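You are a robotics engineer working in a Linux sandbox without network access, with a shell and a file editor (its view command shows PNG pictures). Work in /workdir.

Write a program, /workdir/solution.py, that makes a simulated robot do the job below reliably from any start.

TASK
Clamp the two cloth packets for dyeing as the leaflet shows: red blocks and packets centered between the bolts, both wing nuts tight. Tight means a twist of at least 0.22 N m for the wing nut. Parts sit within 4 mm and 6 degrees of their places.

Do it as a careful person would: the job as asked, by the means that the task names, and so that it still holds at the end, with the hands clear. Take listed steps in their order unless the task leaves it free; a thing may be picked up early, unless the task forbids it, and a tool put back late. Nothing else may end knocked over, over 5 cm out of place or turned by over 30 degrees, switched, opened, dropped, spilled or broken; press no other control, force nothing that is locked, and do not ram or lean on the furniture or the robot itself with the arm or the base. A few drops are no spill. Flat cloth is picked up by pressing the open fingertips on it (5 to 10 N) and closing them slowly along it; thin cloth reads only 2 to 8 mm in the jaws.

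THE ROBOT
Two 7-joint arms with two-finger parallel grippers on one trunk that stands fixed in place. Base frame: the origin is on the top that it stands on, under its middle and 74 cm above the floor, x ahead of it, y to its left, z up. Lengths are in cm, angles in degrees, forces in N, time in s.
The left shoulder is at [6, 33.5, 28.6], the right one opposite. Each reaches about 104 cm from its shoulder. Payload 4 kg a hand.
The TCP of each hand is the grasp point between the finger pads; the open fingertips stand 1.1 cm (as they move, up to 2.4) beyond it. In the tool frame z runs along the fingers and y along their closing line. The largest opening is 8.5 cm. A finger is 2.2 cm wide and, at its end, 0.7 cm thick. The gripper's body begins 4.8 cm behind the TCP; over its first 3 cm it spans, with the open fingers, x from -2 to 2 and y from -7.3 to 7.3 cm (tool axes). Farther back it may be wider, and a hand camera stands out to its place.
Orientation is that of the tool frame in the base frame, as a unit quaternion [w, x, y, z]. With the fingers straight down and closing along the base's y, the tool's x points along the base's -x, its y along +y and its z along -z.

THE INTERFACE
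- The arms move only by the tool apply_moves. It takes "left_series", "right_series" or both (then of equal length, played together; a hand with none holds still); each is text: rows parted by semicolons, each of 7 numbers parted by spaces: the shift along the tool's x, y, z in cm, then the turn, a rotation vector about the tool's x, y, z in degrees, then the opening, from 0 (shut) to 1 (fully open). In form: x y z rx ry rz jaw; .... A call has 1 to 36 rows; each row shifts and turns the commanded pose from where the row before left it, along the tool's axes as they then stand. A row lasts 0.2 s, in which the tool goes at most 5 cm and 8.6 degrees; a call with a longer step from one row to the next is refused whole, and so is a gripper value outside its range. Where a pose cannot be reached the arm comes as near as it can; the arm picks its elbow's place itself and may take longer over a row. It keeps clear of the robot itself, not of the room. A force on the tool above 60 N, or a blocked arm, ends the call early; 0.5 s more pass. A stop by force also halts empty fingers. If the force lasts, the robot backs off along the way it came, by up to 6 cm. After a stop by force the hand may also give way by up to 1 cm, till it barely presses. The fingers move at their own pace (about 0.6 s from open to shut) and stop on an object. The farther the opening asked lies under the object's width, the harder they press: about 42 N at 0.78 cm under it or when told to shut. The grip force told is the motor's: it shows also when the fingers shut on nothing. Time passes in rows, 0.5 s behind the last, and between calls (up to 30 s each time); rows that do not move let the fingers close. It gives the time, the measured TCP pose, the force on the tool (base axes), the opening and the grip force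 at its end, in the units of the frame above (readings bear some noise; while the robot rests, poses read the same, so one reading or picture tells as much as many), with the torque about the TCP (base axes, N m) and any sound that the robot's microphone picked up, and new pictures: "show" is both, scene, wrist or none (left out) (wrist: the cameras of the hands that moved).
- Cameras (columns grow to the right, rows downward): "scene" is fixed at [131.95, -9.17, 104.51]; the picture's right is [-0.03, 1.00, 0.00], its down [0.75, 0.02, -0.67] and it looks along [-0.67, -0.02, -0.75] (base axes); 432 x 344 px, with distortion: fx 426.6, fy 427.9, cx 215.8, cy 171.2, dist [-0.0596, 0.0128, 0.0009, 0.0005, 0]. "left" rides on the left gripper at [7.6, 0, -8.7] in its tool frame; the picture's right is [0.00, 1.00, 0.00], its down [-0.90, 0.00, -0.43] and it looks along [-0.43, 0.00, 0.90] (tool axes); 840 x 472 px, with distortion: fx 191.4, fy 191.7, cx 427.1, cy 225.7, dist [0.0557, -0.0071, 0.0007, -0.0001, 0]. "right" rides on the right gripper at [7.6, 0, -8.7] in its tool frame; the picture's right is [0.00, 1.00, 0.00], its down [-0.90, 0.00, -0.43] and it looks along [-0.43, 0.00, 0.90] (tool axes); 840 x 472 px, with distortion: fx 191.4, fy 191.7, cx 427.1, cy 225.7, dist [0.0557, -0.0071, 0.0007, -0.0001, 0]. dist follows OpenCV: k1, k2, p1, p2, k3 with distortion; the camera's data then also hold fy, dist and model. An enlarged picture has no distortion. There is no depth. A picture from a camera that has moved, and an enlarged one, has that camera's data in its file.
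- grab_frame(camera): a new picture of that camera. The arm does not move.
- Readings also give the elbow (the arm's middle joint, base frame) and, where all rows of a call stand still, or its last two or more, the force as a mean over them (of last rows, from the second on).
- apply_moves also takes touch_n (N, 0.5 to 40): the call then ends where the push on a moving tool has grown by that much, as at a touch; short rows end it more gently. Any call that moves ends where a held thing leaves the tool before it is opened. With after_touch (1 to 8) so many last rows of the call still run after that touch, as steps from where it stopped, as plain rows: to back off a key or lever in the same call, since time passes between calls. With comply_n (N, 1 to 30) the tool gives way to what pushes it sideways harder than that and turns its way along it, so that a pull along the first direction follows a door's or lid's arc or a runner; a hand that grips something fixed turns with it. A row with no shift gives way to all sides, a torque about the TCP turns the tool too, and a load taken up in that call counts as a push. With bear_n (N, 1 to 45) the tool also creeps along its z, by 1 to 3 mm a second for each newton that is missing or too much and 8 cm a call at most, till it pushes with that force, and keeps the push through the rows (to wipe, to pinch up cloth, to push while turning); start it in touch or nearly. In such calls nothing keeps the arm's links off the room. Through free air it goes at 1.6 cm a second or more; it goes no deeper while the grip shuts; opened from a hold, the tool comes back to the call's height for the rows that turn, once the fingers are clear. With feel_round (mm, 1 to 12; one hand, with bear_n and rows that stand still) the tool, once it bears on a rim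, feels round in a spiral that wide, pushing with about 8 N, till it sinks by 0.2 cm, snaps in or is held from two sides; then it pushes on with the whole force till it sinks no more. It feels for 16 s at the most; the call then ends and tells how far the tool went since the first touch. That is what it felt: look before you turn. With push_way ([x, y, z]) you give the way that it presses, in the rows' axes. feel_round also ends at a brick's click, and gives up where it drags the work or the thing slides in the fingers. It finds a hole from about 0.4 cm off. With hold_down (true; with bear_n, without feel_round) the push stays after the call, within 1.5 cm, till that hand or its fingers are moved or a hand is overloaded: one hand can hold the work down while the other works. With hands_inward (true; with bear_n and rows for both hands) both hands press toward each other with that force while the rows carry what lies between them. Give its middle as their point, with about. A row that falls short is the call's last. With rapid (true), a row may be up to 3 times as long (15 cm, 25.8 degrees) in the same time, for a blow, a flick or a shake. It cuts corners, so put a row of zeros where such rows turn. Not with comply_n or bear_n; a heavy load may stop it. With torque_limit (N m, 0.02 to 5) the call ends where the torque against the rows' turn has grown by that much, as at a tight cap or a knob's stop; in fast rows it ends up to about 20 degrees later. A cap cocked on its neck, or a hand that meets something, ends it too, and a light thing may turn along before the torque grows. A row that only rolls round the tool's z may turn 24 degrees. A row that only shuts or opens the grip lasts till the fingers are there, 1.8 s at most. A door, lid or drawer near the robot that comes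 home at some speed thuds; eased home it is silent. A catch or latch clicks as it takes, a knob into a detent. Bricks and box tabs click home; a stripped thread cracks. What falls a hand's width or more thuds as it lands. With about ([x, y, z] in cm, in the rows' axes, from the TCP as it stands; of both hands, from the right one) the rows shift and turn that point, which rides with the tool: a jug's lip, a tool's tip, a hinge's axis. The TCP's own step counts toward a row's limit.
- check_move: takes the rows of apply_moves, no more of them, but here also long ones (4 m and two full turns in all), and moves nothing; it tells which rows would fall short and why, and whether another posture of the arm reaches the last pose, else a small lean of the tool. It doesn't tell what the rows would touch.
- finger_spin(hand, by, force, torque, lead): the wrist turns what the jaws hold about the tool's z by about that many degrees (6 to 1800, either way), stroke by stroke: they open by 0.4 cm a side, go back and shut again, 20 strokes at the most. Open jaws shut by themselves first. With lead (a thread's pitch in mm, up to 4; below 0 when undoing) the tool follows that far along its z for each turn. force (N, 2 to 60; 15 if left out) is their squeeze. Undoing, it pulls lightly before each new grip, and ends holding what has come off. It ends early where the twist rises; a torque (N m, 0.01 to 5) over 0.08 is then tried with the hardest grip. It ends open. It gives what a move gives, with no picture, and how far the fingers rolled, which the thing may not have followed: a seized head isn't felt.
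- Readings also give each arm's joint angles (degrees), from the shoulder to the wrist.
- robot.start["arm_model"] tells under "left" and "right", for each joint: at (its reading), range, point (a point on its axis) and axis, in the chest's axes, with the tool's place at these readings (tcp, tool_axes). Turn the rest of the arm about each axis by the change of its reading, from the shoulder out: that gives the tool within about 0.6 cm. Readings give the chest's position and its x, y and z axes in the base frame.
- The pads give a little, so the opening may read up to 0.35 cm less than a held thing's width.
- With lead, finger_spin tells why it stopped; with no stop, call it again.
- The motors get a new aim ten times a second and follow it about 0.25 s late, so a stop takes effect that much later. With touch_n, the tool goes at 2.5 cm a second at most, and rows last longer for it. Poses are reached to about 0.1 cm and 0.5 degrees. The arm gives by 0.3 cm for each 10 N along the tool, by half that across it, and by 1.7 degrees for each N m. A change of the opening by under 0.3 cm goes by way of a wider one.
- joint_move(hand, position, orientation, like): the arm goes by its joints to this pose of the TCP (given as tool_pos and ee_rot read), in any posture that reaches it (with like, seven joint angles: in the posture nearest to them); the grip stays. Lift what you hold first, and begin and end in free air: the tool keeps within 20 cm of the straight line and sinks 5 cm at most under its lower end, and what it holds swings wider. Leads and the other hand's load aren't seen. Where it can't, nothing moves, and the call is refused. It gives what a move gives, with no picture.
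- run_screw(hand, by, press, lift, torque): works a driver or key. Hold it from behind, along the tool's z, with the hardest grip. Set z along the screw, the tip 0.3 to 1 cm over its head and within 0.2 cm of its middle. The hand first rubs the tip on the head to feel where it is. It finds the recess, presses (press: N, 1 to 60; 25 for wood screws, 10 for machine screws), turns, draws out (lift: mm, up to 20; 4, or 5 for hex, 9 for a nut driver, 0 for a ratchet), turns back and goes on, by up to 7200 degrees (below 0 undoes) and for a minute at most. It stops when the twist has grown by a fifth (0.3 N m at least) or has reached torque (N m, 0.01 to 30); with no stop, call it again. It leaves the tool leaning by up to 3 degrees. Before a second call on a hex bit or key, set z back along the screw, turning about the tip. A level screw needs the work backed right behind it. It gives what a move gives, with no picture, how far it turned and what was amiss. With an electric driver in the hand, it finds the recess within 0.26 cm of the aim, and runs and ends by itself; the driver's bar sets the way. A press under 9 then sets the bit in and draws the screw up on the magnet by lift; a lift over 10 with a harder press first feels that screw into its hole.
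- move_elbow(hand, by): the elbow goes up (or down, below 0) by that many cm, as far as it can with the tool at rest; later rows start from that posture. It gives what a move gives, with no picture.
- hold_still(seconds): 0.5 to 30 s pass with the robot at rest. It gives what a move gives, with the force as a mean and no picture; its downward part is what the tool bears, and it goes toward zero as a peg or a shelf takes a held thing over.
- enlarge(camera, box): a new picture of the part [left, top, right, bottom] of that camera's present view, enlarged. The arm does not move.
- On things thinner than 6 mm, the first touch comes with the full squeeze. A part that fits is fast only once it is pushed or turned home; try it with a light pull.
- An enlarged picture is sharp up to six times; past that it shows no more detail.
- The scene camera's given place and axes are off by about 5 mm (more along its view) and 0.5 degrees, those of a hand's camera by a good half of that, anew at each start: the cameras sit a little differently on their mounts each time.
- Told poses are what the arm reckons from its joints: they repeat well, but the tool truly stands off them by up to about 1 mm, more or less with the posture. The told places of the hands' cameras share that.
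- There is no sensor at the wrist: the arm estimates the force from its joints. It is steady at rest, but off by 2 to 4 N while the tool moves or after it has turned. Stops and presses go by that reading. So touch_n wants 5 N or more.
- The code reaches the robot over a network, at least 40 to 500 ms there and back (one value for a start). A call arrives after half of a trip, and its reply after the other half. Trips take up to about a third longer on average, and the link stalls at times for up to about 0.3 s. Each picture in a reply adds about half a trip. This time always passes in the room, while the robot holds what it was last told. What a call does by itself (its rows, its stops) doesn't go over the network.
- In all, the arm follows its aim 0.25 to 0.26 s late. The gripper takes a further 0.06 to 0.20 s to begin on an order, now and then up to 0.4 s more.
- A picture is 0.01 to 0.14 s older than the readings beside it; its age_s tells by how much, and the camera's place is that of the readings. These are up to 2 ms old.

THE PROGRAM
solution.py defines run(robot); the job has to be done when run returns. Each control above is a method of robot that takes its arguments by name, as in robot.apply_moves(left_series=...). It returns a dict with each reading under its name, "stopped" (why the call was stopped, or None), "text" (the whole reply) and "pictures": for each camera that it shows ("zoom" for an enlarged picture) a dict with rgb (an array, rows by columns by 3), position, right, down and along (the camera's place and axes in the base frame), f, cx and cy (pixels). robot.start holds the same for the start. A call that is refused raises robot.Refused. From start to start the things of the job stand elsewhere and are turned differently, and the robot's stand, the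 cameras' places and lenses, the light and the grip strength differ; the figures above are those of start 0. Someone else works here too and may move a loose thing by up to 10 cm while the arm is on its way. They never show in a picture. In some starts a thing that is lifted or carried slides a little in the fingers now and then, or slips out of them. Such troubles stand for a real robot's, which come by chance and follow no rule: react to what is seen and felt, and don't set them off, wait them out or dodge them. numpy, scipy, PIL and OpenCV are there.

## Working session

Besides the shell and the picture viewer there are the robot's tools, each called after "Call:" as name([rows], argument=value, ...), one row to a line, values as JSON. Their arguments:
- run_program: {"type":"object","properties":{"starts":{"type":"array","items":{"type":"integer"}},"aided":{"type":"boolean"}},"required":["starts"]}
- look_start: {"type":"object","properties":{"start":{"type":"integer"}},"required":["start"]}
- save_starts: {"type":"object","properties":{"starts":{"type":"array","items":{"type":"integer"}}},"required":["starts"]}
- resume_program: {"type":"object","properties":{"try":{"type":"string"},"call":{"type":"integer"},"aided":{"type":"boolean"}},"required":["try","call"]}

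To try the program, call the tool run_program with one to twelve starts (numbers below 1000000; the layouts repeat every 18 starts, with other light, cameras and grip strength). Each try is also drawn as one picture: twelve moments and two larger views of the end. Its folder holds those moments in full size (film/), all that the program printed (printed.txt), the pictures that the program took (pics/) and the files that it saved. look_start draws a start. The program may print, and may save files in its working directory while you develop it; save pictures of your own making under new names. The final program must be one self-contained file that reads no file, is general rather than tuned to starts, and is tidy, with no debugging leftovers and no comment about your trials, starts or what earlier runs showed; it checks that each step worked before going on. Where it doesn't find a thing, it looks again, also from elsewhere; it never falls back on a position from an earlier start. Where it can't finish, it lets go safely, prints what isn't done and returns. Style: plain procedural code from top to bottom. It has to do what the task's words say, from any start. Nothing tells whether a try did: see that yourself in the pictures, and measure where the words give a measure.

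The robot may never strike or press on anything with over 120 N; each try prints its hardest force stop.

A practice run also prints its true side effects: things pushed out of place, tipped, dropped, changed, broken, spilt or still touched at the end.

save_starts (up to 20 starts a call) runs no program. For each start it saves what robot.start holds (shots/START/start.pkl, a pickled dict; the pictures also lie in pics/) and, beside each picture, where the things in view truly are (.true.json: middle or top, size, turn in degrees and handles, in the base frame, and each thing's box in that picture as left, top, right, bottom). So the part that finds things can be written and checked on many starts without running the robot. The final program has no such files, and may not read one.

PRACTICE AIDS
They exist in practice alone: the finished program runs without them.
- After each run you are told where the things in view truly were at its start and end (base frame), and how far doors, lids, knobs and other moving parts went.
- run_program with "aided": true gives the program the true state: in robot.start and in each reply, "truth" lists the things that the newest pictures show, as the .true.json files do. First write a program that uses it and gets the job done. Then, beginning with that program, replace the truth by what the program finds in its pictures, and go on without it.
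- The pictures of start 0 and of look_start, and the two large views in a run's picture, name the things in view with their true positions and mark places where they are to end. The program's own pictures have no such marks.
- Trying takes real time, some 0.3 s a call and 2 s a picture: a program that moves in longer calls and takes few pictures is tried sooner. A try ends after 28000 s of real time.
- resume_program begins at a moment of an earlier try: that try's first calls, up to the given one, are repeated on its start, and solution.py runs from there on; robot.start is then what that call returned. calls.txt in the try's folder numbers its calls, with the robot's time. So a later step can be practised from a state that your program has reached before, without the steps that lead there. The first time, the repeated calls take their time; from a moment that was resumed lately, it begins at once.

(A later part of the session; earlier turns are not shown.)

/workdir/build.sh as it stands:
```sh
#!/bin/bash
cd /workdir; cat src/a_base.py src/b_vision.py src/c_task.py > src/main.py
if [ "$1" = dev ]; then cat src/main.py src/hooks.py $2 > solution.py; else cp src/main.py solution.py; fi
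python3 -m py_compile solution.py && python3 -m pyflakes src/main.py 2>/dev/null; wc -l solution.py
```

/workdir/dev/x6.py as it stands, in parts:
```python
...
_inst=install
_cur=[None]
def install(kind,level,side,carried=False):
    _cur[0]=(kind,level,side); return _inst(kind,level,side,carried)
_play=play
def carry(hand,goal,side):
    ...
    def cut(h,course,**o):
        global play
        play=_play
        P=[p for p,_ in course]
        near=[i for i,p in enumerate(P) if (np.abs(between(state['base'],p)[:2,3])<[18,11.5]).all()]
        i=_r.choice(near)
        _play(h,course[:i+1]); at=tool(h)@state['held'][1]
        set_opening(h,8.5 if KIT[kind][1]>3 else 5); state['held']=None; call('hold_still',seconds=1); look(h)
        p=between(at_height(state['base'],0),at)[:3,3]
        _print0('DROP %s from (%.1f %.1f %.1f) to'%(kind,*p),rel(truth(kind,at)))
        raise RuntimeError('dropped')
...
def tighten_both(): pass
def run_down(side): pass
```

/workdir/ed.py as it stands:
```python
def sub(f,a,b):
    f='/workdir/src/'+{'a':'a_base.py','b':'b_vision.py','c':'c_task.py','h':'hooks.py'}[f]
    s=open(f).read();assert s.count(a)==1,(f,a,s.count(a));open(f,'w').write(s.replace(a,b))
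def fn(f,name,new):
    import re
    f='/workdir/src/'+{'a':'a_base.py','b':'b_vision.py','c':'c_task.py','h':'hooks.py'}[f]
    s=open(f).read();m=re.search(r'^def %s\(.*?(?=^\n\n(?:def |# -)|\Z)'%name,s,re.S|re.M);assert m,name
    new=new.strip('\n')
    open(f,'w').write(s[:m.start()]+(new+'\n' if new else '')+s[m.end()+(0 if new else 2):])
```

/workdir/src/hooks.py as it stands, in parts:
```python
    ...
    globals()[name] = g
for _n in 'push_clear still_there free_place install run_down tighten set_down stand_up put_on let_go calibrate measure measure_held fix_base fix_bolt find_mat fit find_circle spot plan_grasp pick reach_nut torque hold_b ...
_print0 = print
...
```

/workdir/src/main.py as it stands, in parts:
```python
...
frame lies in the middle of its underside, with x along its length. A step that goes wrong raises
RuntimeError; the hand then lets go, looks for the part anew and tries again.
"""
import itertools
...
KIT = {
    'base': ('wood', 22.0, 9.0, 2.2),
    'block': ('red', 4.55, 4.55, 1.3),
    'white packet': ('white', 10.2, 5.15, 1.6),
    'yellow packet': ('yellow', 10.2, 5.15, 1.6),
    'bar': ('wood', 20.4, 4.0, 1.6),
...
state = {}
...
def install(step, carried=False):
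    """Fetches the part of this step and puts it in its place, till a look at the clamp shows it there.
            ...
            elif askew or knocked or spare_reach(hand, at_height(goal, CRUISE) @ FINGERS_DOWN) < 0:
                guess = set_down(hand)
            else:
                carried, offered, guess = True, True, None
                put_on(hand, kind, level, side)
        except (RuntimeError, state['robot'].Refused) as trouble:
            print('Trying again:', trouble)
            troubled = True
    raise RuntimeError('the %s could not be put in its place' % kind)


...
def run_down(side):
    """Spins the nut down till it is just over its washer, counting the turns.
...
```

```bash
cd /workdir && cat > e.py <<'E'
from ed import *
sub('c',"""    raise RuntimeError('the %s could not be put in its place' % kind)""","""    raise LookupError('no way is found to put the %s in its place' % kind)""")
sub('a',"""RuntimeError; the hand then lets go, looks for the part anew and tries again.
""","""RuntimeError; the hand then lets go, looks for the part anew and tries again. LookupError ends the job.
""")
sub('h',"'push_clear still_there","'measure_height push_clear still_there")
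s=open('dev/x6.py').read()
s=s.replace("""def install(kind,level,side,carried=False):
    _cur[0]=(kind,level,side); return _inst(kind,level,side,carried)""","""def install(step,carried=False):
    if carried: _print0('  recheck',step)
    else: _cur[0]=step
    return _inst(step,carried)""")
s=s.replace("i=_r.choice(near)","i=_r.choice(near if KIT[kind][1]>3 else range(len(P)))")
s=s.replace("def run_down(side): pass","""def run_down(side): pass
_sd=set_down
def set_down(hand):
    _print0('  set down',state['held'][0]); return _sd(hand)""")
open('dev/x6.py','w').write(s)
E
python3 e.py; ./build.sh dev dev/x6.py; awk 'length>120' src/main.py
```

```text
1579 solution.py
```

Call:
run_program(starts=[600,601,602,603,604,606,607,608], aided=true)

```text
start 600: the program ran to its end; ended at 526 s after 316 calls; force stops 0; side effects: none; picture: runs/046_start600/film.png
truly, at the start (base frame, cm): resist block middle [42.1, -19.5, 1.8], turned 45.0 degrees; cloth packet middle [27.2, -10.3, 1.9], turned 48.0 degrees; cloth packet middle [33.2, -16.3, 1.9], turned 41.0 degrees; resist block middle [35.7, -24.8, 1.8], turned 163.0 degrees; clamp bar middle [60.7, -3.3, 1.9], turned 7.0 degrees; steel washer middle [69.7, 8.1, 2.0], turned 45.0 degrees; steel washer middle [64.0, 13.8, 2.0], turned 45.0 degrees; wing nut middle [75.3, 13.8, 2.2], turned 65.0 degrees; wing nut middle [69.7, 19.4, 2.2], turned 85.0 degrees; clamp leaflet middle [26.9, 22.6, 13.3], turned 44.0 degrees; clamp base middle [47.0, 2.5, 6.4], turned 45.0 degrees; project board middle [49.9, -0.4, 1.0], turned 45.0 degrees
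truly, at the end (base frame, cm): resist block middle [42.1, -19.5, 1.8], turned 45.0 degrees; cloth packet middle [47.3, 2.6, 5.4], turned 42.0 degrees; cloth packet middle [57.5, 1.9, 1.9], turned 45.0 degrees; resist block middle [47.6, 2.6, 4.0], turned -169.0 degrees; clamp bar middle [68.3, 2.0, 1.9], turned -42.0 degrees; steel washer middle [69.7, 8.1, 2.0], turned 45.0 degrees; steel washer middle [64.0, 13.8, 2.0], turned 45.0 degrees; wing nut middle [75.3, 13.8, 2.2], turned 65.0 degrees; wing nut middle [69.7, 19.4, 2.2], turned 85.0 degrees; clamp leaflet middle [26.9, 22.6, 13.3], turned 44.0 degrees; yellow t-shirt middle [77.6, 52.6, 3.2], its own corners (two of the hem, then the upper outer ends) [[83.5, 47.3, 0.1], [77.8, 51.8, 0.1], [81.1, 63.0, 0.1], [76.1, 43.3, 0.1]], the middle of its top edge [73.3, 60.1, 0.5], 20% lying open; yarn cake middle [51.3, 76.0, 3.0], turned 18.0 degrees
DROP block from (-0.0 0.1 5.3) to (-0.0 0.2 z4.0 y-32 t0)
DROP white packet from (0.0 5.3 6.6) to (-0.1 6.3 z3.2 y-0 t32)
  recheck 0
  fingers met something beside the white packet
  fingers met something behind the white packet
  fingers met something beside the white packet
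  fingers met something behind the white packet
  fingers met something beside the white packet
 push white packet (-0.1 6.6 z3.0 y-1 t28) -> (-15.3 7.5 z1.9 y-0 t0) by 15
DROP yellow packet from (-11.5 -7.0 4.9) to (-11.3 -7.0 z1.9 y-1 t0)
  recheck 1
  fingers met something beside the yellow packet
 push yellow packet (-11.3 -7.1 z1.9 y-1 t0) -> (-8.3 -7.1 z1.9 y-1 t0) by 3
 push yellow packet (-8.3 -7.1 z1.9 y-1 t0) -> (-5.2 -7.1 z1.9 y0 t0) by 3
 push yellow packet (-5.2 -7.1 z1.9 y0 t0) -> (-2.0 -7.1 z1.9 y0 t0) by 3
 push yellow packet (-2.0 -7.1 z1.9 y0 t0) -> (1.0 -7.1 z1.9 y0 t0) by 3
 push yellow packet (1.0 -7.1 z1.9 y0 t0) -> (4.0 -7.1 z1.9 y0 t0) by 3
 push yellow packet (4.0 -7.1 z1.9 y0 t0) -> (7.2 -7.2 z1.9 y1 t0) by 3
Gave up: no way is found to put the yellow packet in its pla

start 601: the program ran to its end; ended at 895 s after 503 calls; force stops 0; side effects: none; picture: runs/046_start601/film.png
truly, at the start (base frame, cm): resist block middle [63.5, -24.0, 1.8], turned 90.0 degrees; cloth packet middle [46.5, -28.0, 1.9], turned 93.0 degrees; cloth packet middle [55.0, -28.0, 1.9], turned 86.0 degrees; resist block middle [64.9, -31.3, 1.8], turned -72.0 degrees; clamp bar middle [60.6, -4.2, 1.9], turned -88.0 degrees; steel washer middle [63.5, 15.0, 2.0], turned 90.0 degrees; steel washer middle [55.5, 15.0, 2.0], turned 90.0 degrees; wing nut middle [62.7, 22.2, 2.2], turned 78.0 degrees; wing nut middle [56.7, 21.5, 2.2], turned 38.0 degrees; clamp leaflet middle [22.9, 1.4, 13.3], turned 85.0 degrees; clamp base middle [51.5, -5.0, 6.4], turned 90.0 degrees; project board middle [55.5, -5.0, 1.0], turned 90.0 degrees; yellow t-shirt middle [37.7, 52.1, 3.2], its own corners (two of the hem, then the upper outer ends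) [[45.6, 52.5, 0.1], [38.4, 51.7, 0.1], [32.8, 61.9, 0.1], [43.2, 44.4, 0.1]], the middle of its top edge [29.3, 54.3, 0.5], 20% lying open
truly, at the end (base frame, cm): cloth packet middle [51.7, -5.0, 5.4], turned 90.0 degrees; cloth packet middle [51.5, -4.9, 7.0], turned 90.0 degrees; resist block middle [51.6, -4.8, 8.4], turned 86.0 degrees; clamp bar middle [51.6, -4.9, 9.9], turned -90.0 degrees; steel washer middle [51.5, -12.9, 10.8], turned 64.0 degrees; steel washer middle [51.5, 3.1, 10.8], turned 68.0 degrees; wing nut middle [51.5, 3.0, 12.6], turned -120.0 degrees; wing nut middle [51.5, -13.0, 12.6], turned -66.0 degrees; yellow t-shirt middle [37.7, 52.1, 3.2], its own corners (two of the hem, then the upper outer ends) [[45.6, 52.5, 0.1], [38.4, 51.7, 0.1], [32.8, 61.9, 0.1], [43.2, 44.4, 0.1]], the middle of its top edge [29.3, 54.3, 0.5], 20% lying open
DROP block from (-1.9 -10.6 4.8) to (-1.9 -10.6 z3.4 y68 t0)
  set down block
DROP white packet from (0.0 10.6 4.9) to (-0.0 10.6 z1.9 y0 t0)
  recheck 0
DROP yellow packet from (-7.7 -8.2 4.9) to (-7.6 -8.1 z3.5 y-1 t0)
  recheck 1
  set down yellow packet
DROP block from (-0.1 -10.4 4.8) to (-0.0 -10.5 z3.4 y-80 t0)
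  recheck 2
  set down block
DROP bar from (-0.0 -8.3 13.1) to (0.1 -10.4 z1.9 y1 t0)
  recheck 3
DROP washer from (17.7 -5.2 4.9) to (17.6 -5.2 z1.2 y7 t0)
DROP washer from (8.8 -11.4 4.9) to (8.8 -11.2 z1.2 y-18 t0)
  washer does not come free
DROP nut from (20.9 -6.9 4.9) to (22.0 -9.9 z1.8 y62 t120)
  fingers did not close well on the fallen nut
 push fallen nut (20.4 -8.3 z1.8 y-12 t120) -> (20.8 -8.4 z1.8 y-11 t120) by 6
DROP nut from (-7.4 -9.7 7.1) to (-7.4 -9.8 z2.2 y12 t0)
Done: the packets are clamped and both wing nuts are tight.

start 602: the program ran to its end; ended at 431 s after 240 calls; force stops 0; side effects: none; picture: runs/046_start602/film.png
truly, at the start (base frame, cm): resist block middle [64.5, -22.2, 1.8], turned -144.0 degrees; cloth packet middle [46.5, -28.0, 1.9], turned 93.0 degrees; cloth packet middle [55.0, -28.0, 1.9], turned 86.0 degrees; resist block middle [64.0, -32.5, 1.8], turned 90.0 degrees; clamp bar middle [72.6, 3.7, 1.7], turned -91.0 degrees; steel washer middle [63.5, 15.0, 2.0], turned 90.0 degrees; steel washer middle [55.5, 15.0, 2.0], turned 90.0 degrees; wing nut middle [63.4, 21.1, 2.2], turned 61.0 degrees; wing nut middle [55.5, 23.0, 2.2], turned 130.0 degrees; clamp base middle [51.5, -5.0, 6.4], turned 90.0 degrees; clamp leaflet middle [23.3, -2.9, 13.3], turned 83.0 degrees; project board middle [55.5, -5.0, 1.0], turned 90.0 degrees
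truly, at the end (base frame, cm): cloth packet middle [51.5, -5.0, 5.4], turned 90.0 degrees; cloth packet middle [51.6, -5.0, 7.0], turned 90.0 degrees; resist block middle [51.5, -5.0, 8.4], turned -180.0 degrees; clamp bar middle [65.2, 1.1, 3.1], turned -87.0 degrees; steel washer middle [63.5, 15.0, 2.0], turned 90.0 degrees; steel washer middle [55.5, 15.0, 2.0], turned 90.0 degrees; wing nut middle [63.4, 21.1, 2.2], turned 61.0 degrees; wing nut middle [55.5, 23.0, 2.2], turned 130.0 degrees; yellow t-shirt middle [37.7, 52.1, 3.2], its own corners (two of the hem, then the upper outer ends) [[45.6, 52.5, 0.1], [38.4, 51.7, 0.1], [32.8, 61.9, 0.1], [43.2, 44.4, 0.1]], the middle of its top edge [29.3, 54.3, 0.5], 20% lying open
DROP block from (-1.7 -10.7 4.8) to (-1.8 -10.8 z1.8 y7 t0)
DROP white packet from (-8.6 8.5 4.9) to (-8.6 8.5 z1.9 y1 t0)
  recheck 0
  fingers met something beside the white packet
 push white packet (-8.6 8.6 z1.9 y1 t0) -> (-20.8 8.3 z1.9 y1 t0) by 12
DROP yellow packet from (-15.4 -5.8 4.8) to (-15.4 -5.8 z3.1 y-5 t13)
  recheck 1
  set down yellow packet
DROP block from (-0.0 0.1 9.9) to (-0.0 0.0 z8.4 y90 t0)
Trying again: a move was stopped: stopped in row 2 (left han
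  set down bar
Gave up: no bar is to be found. Not done: bar, washer, washe

start 603: the program ran to its end; ended at 804 s after 496 calls; force stops 0; side effects: none; picture: runs/046_start603/film.png
truly, at the start (base frame, cm): resist block middle [41.1, -20.6, 1.8], turned 45.0 degrees; cloth packet middle [27.2, -10.3, 1.9], turned 48.0 degrees; cloth packet middle [33.2, -16.3, 1.9], turned 41.0 degrees; resist block middle [36.4, -25.8, 1.8], turned 45.0 degrees; clamp bar middle [77.9, 8.6, 1.9], turned -133.0 degrees; steel washer middle [69.7, 8.1, 2.0], turned 45.0 degrees; steel washer middle [64.0, 13.8, 2.0], turned 45.0 degrees; wing nut middle [75.3, 13.8, 2.2], turned 65.0 degrees; wing nut middle [68.9, 17.7, 2.2], turned -154.0 degrees; clamp base middle [47.0, 2.5, 6.4], turned 45.0 degrees; project board middle [49.9, -0.4, 1.0], turned 45.0 degrees; clamp leaflet middle [24.1, 14.6, 13.3], turned 47.0 degrees
truly, at the end (base frame, cm): resist block middle [47.0, 2.5, 8.4], turned 75.0 degrees; cloth packet middle [47.1, 2.3, 5.4], turned 45.0 degrees; cloth packet middle [47.0, 2.5, 7.0], turned 45.0 degrees; resist block middle [47.1, 2.5, 3.9], turned 75.0 degrees; clamp bar middle [65.4, 0.9, 2.5], turned -134.0 degrees; steel washer middle [69.5, 8.4, 2.0], turned 47.0 degrees; steel washer middle [64.0, 13.8, 2.0], turned 45.0 degrees; wing nut middle [75.3, 13.8, 2.2], turned 65.0 degrees; wing nut middle [68.9, 17.7, 2.2], turned -154.0 degrees; yellow t-shirt middle [77.6, 52.6, 3.2], its own corners (two of the hem, then the upper outer ends) [[83.5, 47.3, 0.1], [77.8, 51.8, 0.1], [81.1, 63.0, 0.1], [76.1, 43.3, 0.1]], the middle of its top edge [73.3, 60.1, 0.5], 20% lying open; yarn cake middle [51.3, 76.0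, 3.0], turned 18.0 degrees
DROP block from (-0.0 -0.0 5.3) to (0.1 0.2 z4.0 y30 t0)
DROP white packet from (-2.9 9.8 4.9) to (-2.9 9.8 z1.9 y-0 t0)
  recheck 0
DROP yellow packet from (-5.1 -9.0 4.8) to (-5.1 -8.9 z1.9 y-1 t0)
  recheck 1
DROP block from (-0.1 -0.1 9.7) to (-0.0 -0.1 z8.4 y30 t0)
  set down bar
  set down bar
  set down bar
  set down bar
  set down bar
  set down bar
  set down bar
  set down bar
  set down bar
  set down bar
  set down bar
  set down bar
  set down bar
  set down bar
  set down bar
  set down bar
  set down bar
  set down bar
  set down bar
  set down bar
Gave up: no way is found to put the bar in its place. Not do

start 604: the program ran to its end; ended at 684 s after 375 calls; force stops 0; side effects: none; picture: runs/046_start604/film.png
truly, at the start (base frame, cm): resist block middle [63.5, -24.0, 1.8], turned 90.0 degrees; cloth packet middle [45.4, -27.3, 1.9], turned -75.0 degrees; cloth packet middle [55.0, -28.0, 1.9], turned 86.0 degrees; resist block middle [64.0, -32.5, 1.8], turned 90.0 degrees; clamp bar middle [71.2, -6.5, 1.9], turned -94.0 degrees; steel washer middle [63.5, 15.0, 2.0], turned 90.0 degrees; steel washer middle [55.5, 15.0, 2.0], turned 90.0 degrees; wing nut middle [63.5, 23.0, 2.2], turned 110.0 degrees; wing nut middle [55.5, 23.0, 2.2], turned 130.0 degrees; clamp leaflet middle [25.3, 1.8, 13.3], turned 94.0 degrees; clamp base middle [51.5, -5.0, 6.4], turned 90.0 degrees; project board middle [55.5, -5.0, 1.0], turned 90.0 degrees
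truly, at the end (base frame, cm): cloth packet middle [51.4, -5.0, 5.4], turned 89.0 degrees; cloth packet middle [51.4, -5.1, 7.0], turned 90.0 degrees; resist block middle [51.4, -5.1, 8.4], turned -180.0 degrees; clamp bar middle [51.5, -4.9, 9.9], turned -91.0 degrees; steel washer middle [51.4, -12.9, 10.8], turned 50.0 degrees; steel washer middle [51.5, 3.1, 10.8], turned 146.0 degrees; wing nut middle [51.3, -13.0, 12.6], turned -132.0 degrees; wing nut middle [51.5, 3.0, 12.6], turned 59.0 degrees; yellow t-shirt middle [37.7, 52.1, 3.2], its own corners (two of the hem, then the upper outer ends) [[45.6, 52.6, 0.1], [38.4, 51.7, 0.1], [32.7, 61.9, 0.1], [43.2, 44.4, 0.1]], the middle of its top edge [29.3, 54.3, 0.5], 20% lying open
DROP block from (0.1 -10.4 4.9) to (-0.1 -10.4 z1.8 y75 t0)
DROP white packet from (-1.1 10.3 4.9) to (-1.2 10.2 z1.9 y-8 t0)
  recheck 0
DROP yellow packet from (-0.0 0.0 8.2) to (-0.1 0.0 z7.0 y-0 t0)
DROP block from (-0.1 0.0 9.7) to (-0.2 0.0 z8.4 y-89 t0)
DROP bar from (-0.0 -10.5 5.0) to (-0.1 -10.5 z1.9 y-0 t0)
  recheck 3
DROP washer from (7.9 -10.5 7.5) to (8.0 -10.6 z1.2 y38 t0)
  fingers did not close well on the washer
  washer does not come free
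  fingers did not close well on the washer
DROP washer from (-7.7 -9.9 7.5) to (-7.6 -9.9 z1.2 y-45 t0)
  fingers did not close well on the washer
DROP nut from (11.5 -10.6 4.9) to (11.5 -10.6 z2.2 y-8 t0)
DROP nut from (8.8 -10.5 4.8) to (8.7 -10.5 z2.2 y-5 t0)
Done: the packets are clamped and both wing nuts are tight.

start 606: the program ran to its end; ended at 535 s after 311 calls; force stops 0; side effects: none; picture: runs/046_start606/film.png
truly, at the start (base frame, cm): resist block middle [42.1, -19.5, 1.8], turned 45.0 degrees; cloth packet middle [27.2, -10.3, 1.9], turned 48.0 degrees; cloth packet middle [33.2, -16.3, 1.9], turned 41.0 degrees; resist block middle [36.4, -25.8, 1.8], turned 45.0 degrees; clamp bar middle [57.8, -10.2, 1.9], turned -122.0 degrees; steel washer middle [69.7, 8.1, 2.0], turned 45.0 degrees; steel washer middle [64.0, 13.8, 2.0], turned 45.0 degrees; wing nut middle [75.3, 13.8, 2.2], turned 65.0 degrees; wing nut middle [69.7, 19.4, 2.2], turned 85.0 degrees; clamp leaflet middle [27.3, 22.2, 13.3], turned 46.0 degrees; clamp base middle [47.0, 2.5, 6.4], turned 45.0 degrees; project board middle [49.9, -0.4, 1.0], turned 45.0 degrees
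truly, at the end (base frame, cm): resist block middle [47.0, 2.5, 3.9], turned 75.0 degrees; cloth packet middle [47.0, 2.6, 5.4], turned 45.0 degrees; cloth packet middle [47.0, 2.5, 7.0], turned 45.0 degrees; resist block middle [47.0, 2.5, 8.4], turned 30.0 degrees; clamp bar middle [47.0, 2.4, 9.9], turned -135.0 degrees; steel washer middle [52.7, 8.1, 10.8], turned 61.0 degrees; steel washer middle [53.0, 0.0, 2.2], turned 75.0 degrees; wing nut middle [75.3, 13.8, 2.2], turned 65.0 degrees; wing nut middle [69.7, 19.4, 2.2], turned 85.0 degrees; clamp leaflet middle [27.3, 22.2, 13.3], turned 46.0 degrees; yellow t-shirt middle [77.6, 52.6, 3.2], its own corners (two of the hem, then the upper outer ends) [[83.5, 47.3, 0.1], [77.8, 51.8, 0.1], [81.1, 63.0, 0.1], [76.1, 43.3, 0.1]], the middle of its top edge [73.3, 60.1, 0.5], 20% lying open; yarn cake middle [51.3, 76.0, 3.0], turned 18.0 degrees
DROP block from (0.0 0.1 5.3) to (-0.0 -0.0 z4.0 y30 t0)
DROP white packet from (-17.4 6.4 4.9) to (-17.3 6.4 z1.9 y2 t0)
  recheck 0
DROP yellow packet from (-10.2 -7.5 4.9) to (-10.2 -7.5 z1.9 y-3 t0)
  recheck 1
  yellow packet is no longer where it was
DROP block from (-0.1 -2.7 9.8) to (0.0 0.0 z3.9 y30 t0)
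  recheck 2
  set down block
DROP bar from (-1.4 -10.5 7.5) to (-1.5 -10.5 z1.9 y0 t0)
  recheck 3
DROP washer from (7.9 -10.5 7.6) to (7.8 -10.5 z1.2 y15 t0)
Trying again: a move was stopped: stopped in row 9 (left han
  set down washer
Gave up: no washer is to be found. Not done: washer, nut, nu

start 607: the program ran to its end; ended at 467 s after 258 calls; force stops 0; side effects: none; picture: runs/046_start607/film.png
truly, at the start (base frame, cm): resist block middle [42.1, -19.5, 1.8], turned 45.0 degrees; cloth packet middle [27.2, -10.3, 1.9], turned 48.0 degrees; cloth packet middle [33.2, -16.3, 1.9], turned 41.0 degrees; resist block middle [35.8, -27.2, 1.8], turned -11.0 degrees; clamp bar middle [55.3, -12.5, 1.9], turned 22.0 degrees; steel washer middle [69.7, 8.1, 2.0], turned 45.0 degrees; steel washer middle [64.0, 13.8, 2.0], turned 45.0 degrees; wing nut middle [76.0, 14.5, 2.2], turned -100.0 degrees; wing nut middle [69.7, 19.4, 2.2], turned 85.0 degrees; clamp leaflet middle [27.7, 19.1, 13.3], turned 46.0 degrees; clamp base middle [47.0, 2.5, 6.4], turned 45.0 degrees; project board middle [49.9, -0.4, 1.0], turned 45.0 degrees
truly, at the end (base frame, cm): resist block middle [47.1, 2.6, 3.9], turned 90.0 degrees; cloth packet middle [46.9, 2.5, 5.4], turned 44.0 degrees; cloth packet middle [47.0, 2.5, 7.0], turned 45.0 degrees; resist block middle [47.0, 2.4, 8.4], turned 36.0 degrees; clamp bar middle [47.0, 2.4, 9.9], turned 46.0 degrees; steel washer middle [52.6, 8.1, 10.8], turned 62.0 degrees; wing nut middle [76.0, 14.5, 2.2], turned -100.0 degrees; wing nut middle [69.7, 19.4, 2.2], turned 85.0 degrees; yellow t-shirt middle [77.6, 52.6, 3.2], its own corners (two of the hem, then the upper outer ends) [[83.5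, 47.3, 0.1], [77.8, 51.8, 0.1], [81.1, 63.0, 0.1], [76.1, 43.3, 0.1]], the middle of its top edge [73.3, 60.1, 0.5], 20% lying open; clamp leaflet middle [27.7, 19.1, 13.3], turned 46.0 degrees; yarn cake middle [51.3, 76.0, 3.0], turned 18.0 degrees
DROP block from (-0.1 -10.5 5.3) to (0.1 -10.4 z1.8 y30 t0)
DROP white packet from (-0.1 0.0 6.6) to (-0.0 0.1 z5.4 y-1 t0)
DROP yellow packet from (-0.0 -10.5 6.5) to (0.1 -10.5 z1.9 y-1 t0)
  recheck 1
DROP block from (0.0 -10.4 9.8) to (0.1 -10.2 z1.8 y-23 t0)
  recheck 2
DROP bar from (-0.1 -10.5 13.0) to (0.0 -10.5 z1.9 y0 t0)
  recheck 3
DROP washer from (6.6 4.0 13.1) to (6.6 4.1 z3.4 y47 t0)
Gave up: no washer is to be found. Not done: washer, nut, nu

start 608: the program ran to its end; ended at 734 s after 419 calls; force stops 0; side effects: none; picture: runs/046_start608/film.png
truly, at the start (base frame, cm): resist block middle [43.7, -18.4, 1.8], turned -87.0 degrees; cloth packet middle [27.2, -10.3, 1.9], turned 48.0 degrees; cloth packet middle [33.2, -16.3, 1.9], turned 41.0 degrees; resist block middle [36.4, -25.8, 1.8], turned 45.0 degrees; clamp bar middle [52.8, -5.5, 1.9], turned -138.0 degrees; steel washer middle [69.7, 8.1, 2.0], turned 45.0 degrees; steel washer middle [64.0, 13.8, 2.0], turned 45.0 degrees; wing nut middle [75.3, 13.8, 2.2], turned 65.0 degrees; wing nut middle [71.4, 18.9, 2.2], turned 180.0 degrees; clamp leaflet middle [27.3, 21.5, 13.3], turned 42.0 degrees; clamp base middle [47.0, 2.5, 6.4], turned 45.0 degrees; project board middle [49.9, -0.4, 1.0], turned 45.0 degrees
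truly, at the end (base frame, cm): resist block middle [47.1, 2.4, 3.9], turned -65.0 degrees; cloth packet middle [47.0, 2.4, 5.4], turned 45.0 degrees; cloth packet middle [47.0, 2.4, 7.0], turned 44.0 degrees; resist block middle [47.2, 2.6, 8.4], turned 120.0 degrees; clamp bar middle [47.1, 2.4, 9.9], turned -135.0 degrees; steel washer middle [41.4, -3.2, 10.8], turned 23.0 degrees; steel washer middle [52.7, 8.2, 10.8], turned 43.0 degrees; wing nut middle [41.4, -3.2, 12.6], turned -132.0 degrees; wing nut middle [52.7, 8.1, 12.6], turned 65.0 degrees; clamp leaflet middle [27.3, 21.5, 13.3], turned 42.0 degrees; yellow t-shirt middle [77.6, 52.6, 3.2], its own corners (two of the hem, then the upper outer ends) [[83.5, 47.3, 0.1], [77.8, 51.8, 0.1], [81.1, 63.0, 0.1], [76.1, 43.3, 0.1]], the middle of its top edge [73.3, 60.1, 0.5], 20% lying open; yarn cake middle [51.3, 76.0, 3.0], turned 18.0 degrees
DROP block from (-0.0 0.1 5.3) to (-0.0 0.0 z4.0 y71 t0)
DROP white packet from (-11.5 7.7 4.8) to (-11.5 7.8 z1.9 y1 t0)
  recheck 0
  fingers met something beside the white packet
 push white packet (-11.5 7.7 z1.9 y1 t0) -> (-23.7 7.4 z1.9 y2 t0) by 12
DROP yellow packet from (-0.1 -0.1 8.3) to (-0.1 0.1 z7.0 y0 t0)
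DROP block from (-0.0 -5.3 9.8) to (-0.6 -5.5 z3.1 y70 t46)
  recheck 2
  set down block
DROP bar from (-0.1 -4.0 13.0) to (0.0 -10.9 z1.9 y-2 t0)
  recheck 3
DROP washer from (13.0 -7.8 4.8) to (12.8 -7.8 z1.2 y10 t0)
  fingers did not close well on the washer
  washer does not come free
  fingers did not close well on the washer
DROP washer from (11.5 -11.6 5.1) to (11.5 -11.6 z1.2 y-0 t0)
  fingers did not close well on the washer
DROP nut from (14.9 -9.0 5.1) to (14.8 -9.1 z2.2 y35 t0)
DROP nut from (22.5 -11.8 5.0) to (22.4 -11.9 z2.2 y25 t0)
Done: the packets are clamped and both wing nuts are tight.
```

```bash
cd /workdir && awk '/== install \(4/,0' runs/046_start602/log.txt | grep -v "circle\|fit " | cut -c1-260 | head -48
```

```text
 314.0 == install (4 False)
 314.0 spot (view182 bar [56.12 -4.80 1.10|h90.0 t0.0] 52) -> ()  c1.5
 314.0 spot (view183 bar [56.12 -4.80 1.10|h90.0 t0.0] 52) -> ()  c1.6
 320.0    #184 r 6  D[56.03 -4.81 29.01|h0.3 t0.3] w 8.51 F [-0.3, -0.6, -1.0] Tz -0.11 J 30 38 0 55 0 87 -29  
 320.0 spot (view185 bar [56.12 -4.80 1.10|h90.0 t0.0] 52) -> ([72.62 3.95 1.10|h90.0 t0.0])  c1.4
 325.0    #186 r 12  D[48.74 -45.55 32.99|h-15.1 t0.2] w 8.51 F [-0.5, -0.7, -0.2] Tz 0.01 J -10 19 10 80 -4 82 5  
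 328.2    #187 l 9  D[55.97 15.25 28.96|h-0.2 t0.2] w 8.51 F [5.1, -4.7, 0.4] Tz -0.01 J 14 32 -10 66 6 82 -23  
 328.2 spot (view188 bar [56.12 -4.80 1.10|h90.0 t0.0] 52) -> ([72.62 3.45 1.10|h90.0 t0.0])  c1.6
 332.8    #189 l 9  D[48.92 45.58 33.02|h14.9 t0.2] w 8.51 F [3.7, -3.6, 0.9] Tz 0.21 J -17 19 -1 79 0 82 1  
 334.9    #190 r 7  D[56.08 -24.75 29.08|h0.1 t0.3] w 8.51 F [0.1, -0.7, 0.8] Tz 0.02 J 10 28 2 72 -1 80 -8  
 334.9 spot (view191 bar [56.12 -4.80 1.10|h90.0 t0.0] 52) -> ([72.37 4.20 1.10|h90.0 t0.0])  c1.5
 339.0    #192 r 7  D[48.74 -45.53 33.01|h-15.1 t0.3] w 8.51 F [0.6, -0.6, 0.0] Tz 0.12 J -10 19 10 80 -3 82 4  
 343.0    #193 l 15  D[64.64 4.21 17.98|h0.1 t0.2] w 8.51 F [2.8, -3.6, 1.1] Tz 0.14 J 24 55 -8 43 7 83 -29  
 343.0 spot (view194 bar [72.37 4.20 1.10|h90.0 t0.0] 4) -> ([72.62 3.70 1.10|h90.0 t0.0])  c0.3
 343.0 measure (view194 bar [72.62 3.70 1.10|h90.0 t0.0]) -> [72.67 3.60 1.10|h89.3 t0.0] TRUE [72.6, 3.7, 1.7] y-91.0 t27 z0.0 c0.0
 343.0 measure_height (view194 bar [72.67 3.60 1.10|h89.3 t0.0]) -> [72.68 3.50 1.69|h89.3 t0.0]  c0.1
 345.9    #195 l 7  D[46.33 -4.98 18.00|h0.1 t0.1] w 8.51 F [4.3, -2.3, 0.7] Tz -0.04 J 38 40 -9 74 6 67 -48  
 345.9 fix_base (view196) -> True [51.56 -5.03 1.10|h90.0 t0.0] TRUE [51.5, -5.0, 6.4] y90.0 t0 z1.1 c0.1
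 345.9 plan_grasp (left bar [72.68 3.50 1.69|h89.3 t0.0] view194) -> (D[72.72 6.50 3.27|h-90.7 t0.0] 6.00)  c0.1
 350.2    #197 l 15  D[72.55 6.51 6.74|h-91.0 t0.2] w 6.05 F [2.5, -2.9, 0.1] Tz 0.07 J 18 75 -27 21 26 86 64  
 350.2 measure (view198 bar [72.68 3.50 1.69|h89.3 t0.0]) -> [72.79 3.20 1.69|h89.0 t0.0] TRUE [72.6, 3.7, 1.7] y-91.0 t27 z0.0 c0.0
 350.2 still_there (left bar [72.68 3.50 1.69|h89.3 t0.0]) -> True  c0.1
 351.5    #199 l 1  D[72.72 6.46 6.82|h-91.0 t0.2] w 6.05 F [2.0, -1.8, 2.0] Tz 0.01 J 18 76 -27 20 26 87 64  
 353.9    #200 l 9 {'touch_n': 8} D[72.73 6.50 3.17|h-91.0 t0.2] w 6.05 F [0.8, 0.6, 0.6] Tz -0.02 J 17 77 -27 23 26 82 63  
 355.9    #201 l 2  D[72.74 6.48 3.28|h-90.6 t0.1] w 4.29 F [0.0, -1.0, 0.4] Tz 0.02 J 17 77 -27 22 26 82 63  
 355.9         truth mp bar(72.7 3.7 1.7 y-91.0 t26)
 357.2    #202 l 3 {'touch_n': 10} D[72.74 6.45 4.24|h-90.6 t0.1] w 4.29 F [0.5, 0.4, -1.2] Tz -0.03 J 18 77 -27 22 26 84 63  
 357.2         truth mp bar(72.7 3.7 2.7 y-91.0 t26)
 359.2    #203 l 2  D[72.74 6.53 6.38|h-90.6 t0.0] w 0.0 F [0.6, 0.2, -0.5] Tz -0.01 J 18 76 -27 20 26 86 64 stopped in row 2 (left hand): the held thing left the tool; the commanded pose is now the measured one 
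 359.2         truth mp bar(72.4 3.9 1.8 y-87.0 t26)
 359.2 !! Trying again: a move was stopped: stopped in row 2 (left hand): the held thing left the tool; the commanded pose is now the measured one
 359.2 == let_go ()
 360.5    #204 l 2  D[72.69 6.51 6.39|h-90.6 t0.0] w 1.47 F [0.7, 1.6, -0.9] Tz 0.05 J 18 76 -27 21 26 86 64  
 362.6    #205 l 3  D[70.86 7.21 17.90|h-90.6 t0.0] w 1.47 F [0.9, 1.8, 0.0] Tz 0.01 J 18 68 -26 17 24 97 65  
 362.6 let_go () -> None  c0.0
 362.6 spot (view206 bar [56.12 -4.80 1.10|h90.0 t0.0] 52) -> ([72.37 3.95 1.10|h90.0 t0.0])  c1.6
 368.6    #207 l 13  D[64.74 3.87 18.02|h-0.2 t0.0] w 1.47 F [2.6, -0.3, -0.6] Tz 0.0 J 21 56 -16 42 14 84 -32  
 368.6 spot (view208 bar [72.37 3.95 1.10|h90.0 t0.0] 4) -> ([72.37 3.95 1.10|h90.0 t0.0])  c0.3
 368.6 measure (view208 bar [72.37 3.95 1.10|h90.0 t0.0]) -> [72.40 3.80 1.10|h92.9 t0.0] TRUE [72.4, 3.9, 1.8] y-87.0 t26 z0.0 c0.0
 368.6 measure_height (view208 bar [72.40 3.80 1.10|h92.9 t0.0]) -> [72.42 4.10 2.00|h92.7 t0.0]  c0.0
 371.3    #209 l 7  D[46.50 -5.03 18.03|h-0.1 t0.0] w 1.47 F [1.9, 0.0, 0.4] Tz 0.12 J 34 40 -17 73 12 68 -51  
 371.3 fix_base (view210) -> True [51.59 -5.02 1.10|h90.0 t0.0] TRUE [51.5, -5.0, 6.4] y90.0 t0 z1.1 c0.0
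 371.3 plan_grasp (left bar [72.42 4.10 2.00|h92.7 t0.0] view208) -> (D[72.35 5.60 3.59|h-87.3 t0.0] 6.00)  c0.1
 375.7    #211 l 15  D[72.34 5.56 7.09|h-87.1 t0.2] w 6.05 F [-0.4, 0.4, -0.4] Tz 0.1 J 18 76 -30 20 28 87 59  
 375.7 measure (view212 bar [72.42 4.10 2.00|h92.7 t0.0]) -> [72.56 4.17 2.00|h92.9 t0.0] TRUE [72.4, 3.9, 1.8] y-87.0 t26 z0.0 c0.0
 375.7 still_there (left bar [72.42 4.10 2.00|h92.7 t0.0]) -> True  c0.1
 378.5    #213 l 9 {'touch_n': 8} D[72.29 5.61 3.55|h-87.1 t0.2] w 6.05 F [0.8, 1.9, 2.2] Tz -0.09 J 17 77 -33 23 32 83 58  
 380.0    #214 l 2  D[72.29 5.61 3.63|h-87.1 t0.1] w 4.29 F [1.2, 0.5, -0.1] Tz -0.25 J 17 77 -33 23 32 83 58  
```

```bash
cd /workdir && awk '/== install \(6/,0' runs/046_start606/log.txt | grep -v "circle\|fit " | cut -c1-280 | head -42
```

```text
 474.0 == install (6 False)
 474.0 spot (view279 washer [50.32 0.23 1.10|h45.0 t0.0] 52) -> ()  c0.7
 474.0 spot (view280 washer [50.32 0.23 1.10|h45.0 t0.0] 52) -> ()  c0.6
 478.3    #281 l 6  D[50.27 0.33 28.96|h-45.0 t0.1] w 3.84 F [-1.5, 0.5, -0.9] Tz -0.04 J 29 35 -15 61 9 84 3  
 478.3 spot (view282 washer [50.32 0.23 1.10|h45.0 t0.0] 52) -> ([33.82 5.13 1.10|h0.0 t0.0] [46.02 17.33 1.10|h0.0 t0.0])  c0.7
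 482.1    #283 l 9  D[32.83 6.24 17.86|h-45.5 t0.2] w 3.84 F [0.3, 0.5, -0.2] Tz -0.08 J 31 20 -18 110 8 52 -7  
 482.1 spot (view284 washer [33.82 5.13 1.10|h0.0 t0.0] 4) -> ()  c0.0
 484.4    #285 l 6  D[42.91 16.31 17.94|h-22.0 t0.2] w 3.84 F [-1.2, -0.9, -0.8] Tz -0.14 J 18 22 -9 105 4 53 -6  
 484.4 spot (view286 washer [46.02 17.33 1.10|h0.0 t0.0] 4) -> ()  c0.0
 487.2    #287 l 8  D[64.42 14.48 29.01|h-45.0 t0.3] w 3.84 F [-1.0, 1.6, -0.7] Tz -0.05 J 14 46 -12 42 8 93 24  
 487.2 spot (view288 washer [50.32 0.23 1.10|h45.0 t0.0] 52) -> ([48.02 19.23 1.10|h0.0 t0.0] [60.12 31.43 1.10|h0.0 t0.0] [70.62 7.53 1.10|h0.0 t0.0] [63.22 14.83 1.10|h0.0 t0.0])  c0.8
 491.1    #289 l 9  D[44.55 17.92 17.96|h-19.0 t0.2] w 3.84 F [-1.4, 0.4, -0.1] Tz -0.12 J 15 23 -8 104 4 54 -6  
 491.1 spot (view290 washer [48.02 19.23 1.10|h0.0 t0.0] 4) -> ()  c0.0
 493.4    #291 l 6  D[55.45 28.81 18.02|h-2.2 t0.2] w 3.84 F [0.7, 0.0, 0.4] Tz -0.06 J 3 32 -2 88 1 60 -4  
 493.4 spot (view292 washer [60.12 31.43 1.10|h0.0 t0.0] 4) -> ()  c0.0
 497.1    #293 l 9  D[49.06 45.50 33.00|h14.8 t0.4] w 3.84 F [-0.8, 0.5, -0.1] Tz -0.05 J -13 19 5 80 -2 82 3  
 500.6    #294 r 10  D[36.22 -13.86 28.84|h-45.0 t0.4] w 5.41 F [0.3, 0.1, -0.3] Tz -0.21 J 62 9 35 102 -5 71 -71  
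 500.6 spot (view295 washer [50.32 0.23 1.10|h45.0 t0.0] 52) -> ()  c0.6
 504.7    #296 r 11  D[57.45 7.34 28.67|h24.8 t0.4] w 5.41 F [0.9, 0.8, -0.2] Tz -0.32 J 41 56 16 20 -14 105 -10  
 504.7 spot (view297 washer [50.32 0.23 1.10|h45.0 t0.0] 52) -> ([46.72 -10.37 1.10|h0.0 t0.0] [38.22 9.73 1.10|h0.0 t0.0])  c0.9
 509.1    #298 r 11  D[40.09 -14.22 17.80|h29.5 t0.4] w 5.41 F [-0.3, 1.0, 0.6] Tz -0.23 J 43 20 18 109 -8 53 9  
 509.1 spot (view299 washer [46.72 -10.37 1.10|h0.0 t0.0] 4) -> ()  c0.0
 511.6    #300 r 7  D[33.70 3.70 17.80|h53.1 t0.3] w 5.41 F [-0.6, 0.7, -1.2] Tz -0.12 J 58 28 8 95 -4 58 4  
 511.6 spot (view301 washer [38.22 9.73 1.10|h0.0 t0.0] 4) -> ()  c0.0
 517.4    #302 r 23  D[43.29 -6.86 28.75|h-115.1 t0.2] w 5.41 F [-2.1, 0.2, -1.1] Tz 0.07 J 69 27 54 85 -22 79 -129  
 519.2    #303 ELBOW right D[43.30 -6.81 28.82|h-115.1 t0.2] [54.0, 22.2, 28.1, 84.3, -10.5, 76.3, -140.2] [16.02, -20.3, 67.4] None 
 519.2 spot (view304 washer [50.32 0.23 1.10|h45.0 t0.0] 52) -> ([63.72 15.03 1.10|h0.0 t0.0] [71.02 22.13 1.10|h0.0 t0.0] [71.02 7.43 1.10|h0.0 t0.0])  c0.8
 524.1    #305 r 15  D[48.92 -45.52 32.90|h-14.9 t0.3] w 5.41 F [-0.7, 1.6, -1.5] Tz -0.2 J -25 20 -12 79 4 82 -2  
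 528.0    #306 l 12  D[56.52 17.44 18.10|h-17.6 t0.3] w 3.84 F [0.0, -0.7, 0.0] Tz -0.18 J 13 36 -6 80 4 64 -3  
 528.0 spot (view307 washer [63.72 15.03 1.10|h0.0 t0.0] 4) -> ()  c0.0
 530.2    #308 l 5  D[63.52 23.54 18.08|h-10.1 t0.3] w 3.84 F [-1.2, 1.2, -0.3] Tz -0.12 J 7 43 -4 67 3 70 -1  
 530.2 spot (view309 washer [71.02 22.13 1.10|h0.0 t0.0] 4) -> ()  c0.0
 530.2 !! Gave up: no washer is to be found. Not done: washer, nut, nut, tightening the nuts.
 530.2 == let_go ()
 531.5    #310 l 1  D[63.51 23.53 18.09|h-10.1 t0.3] w 3.84 F [-1.0, 0.8, -0.5] Tz -0.15 J 7 43 -4 67 3 70 -1  
 531.5 let_go () -> None  c0.0
 535.2    #311 l 11  D[49.03 45.51 32.96|h14.8 t0.5] w 3.84 F [-0.8, 0.4, 0.8] Tz -0.02 J -14 19 4 80 -1 81 3  
```

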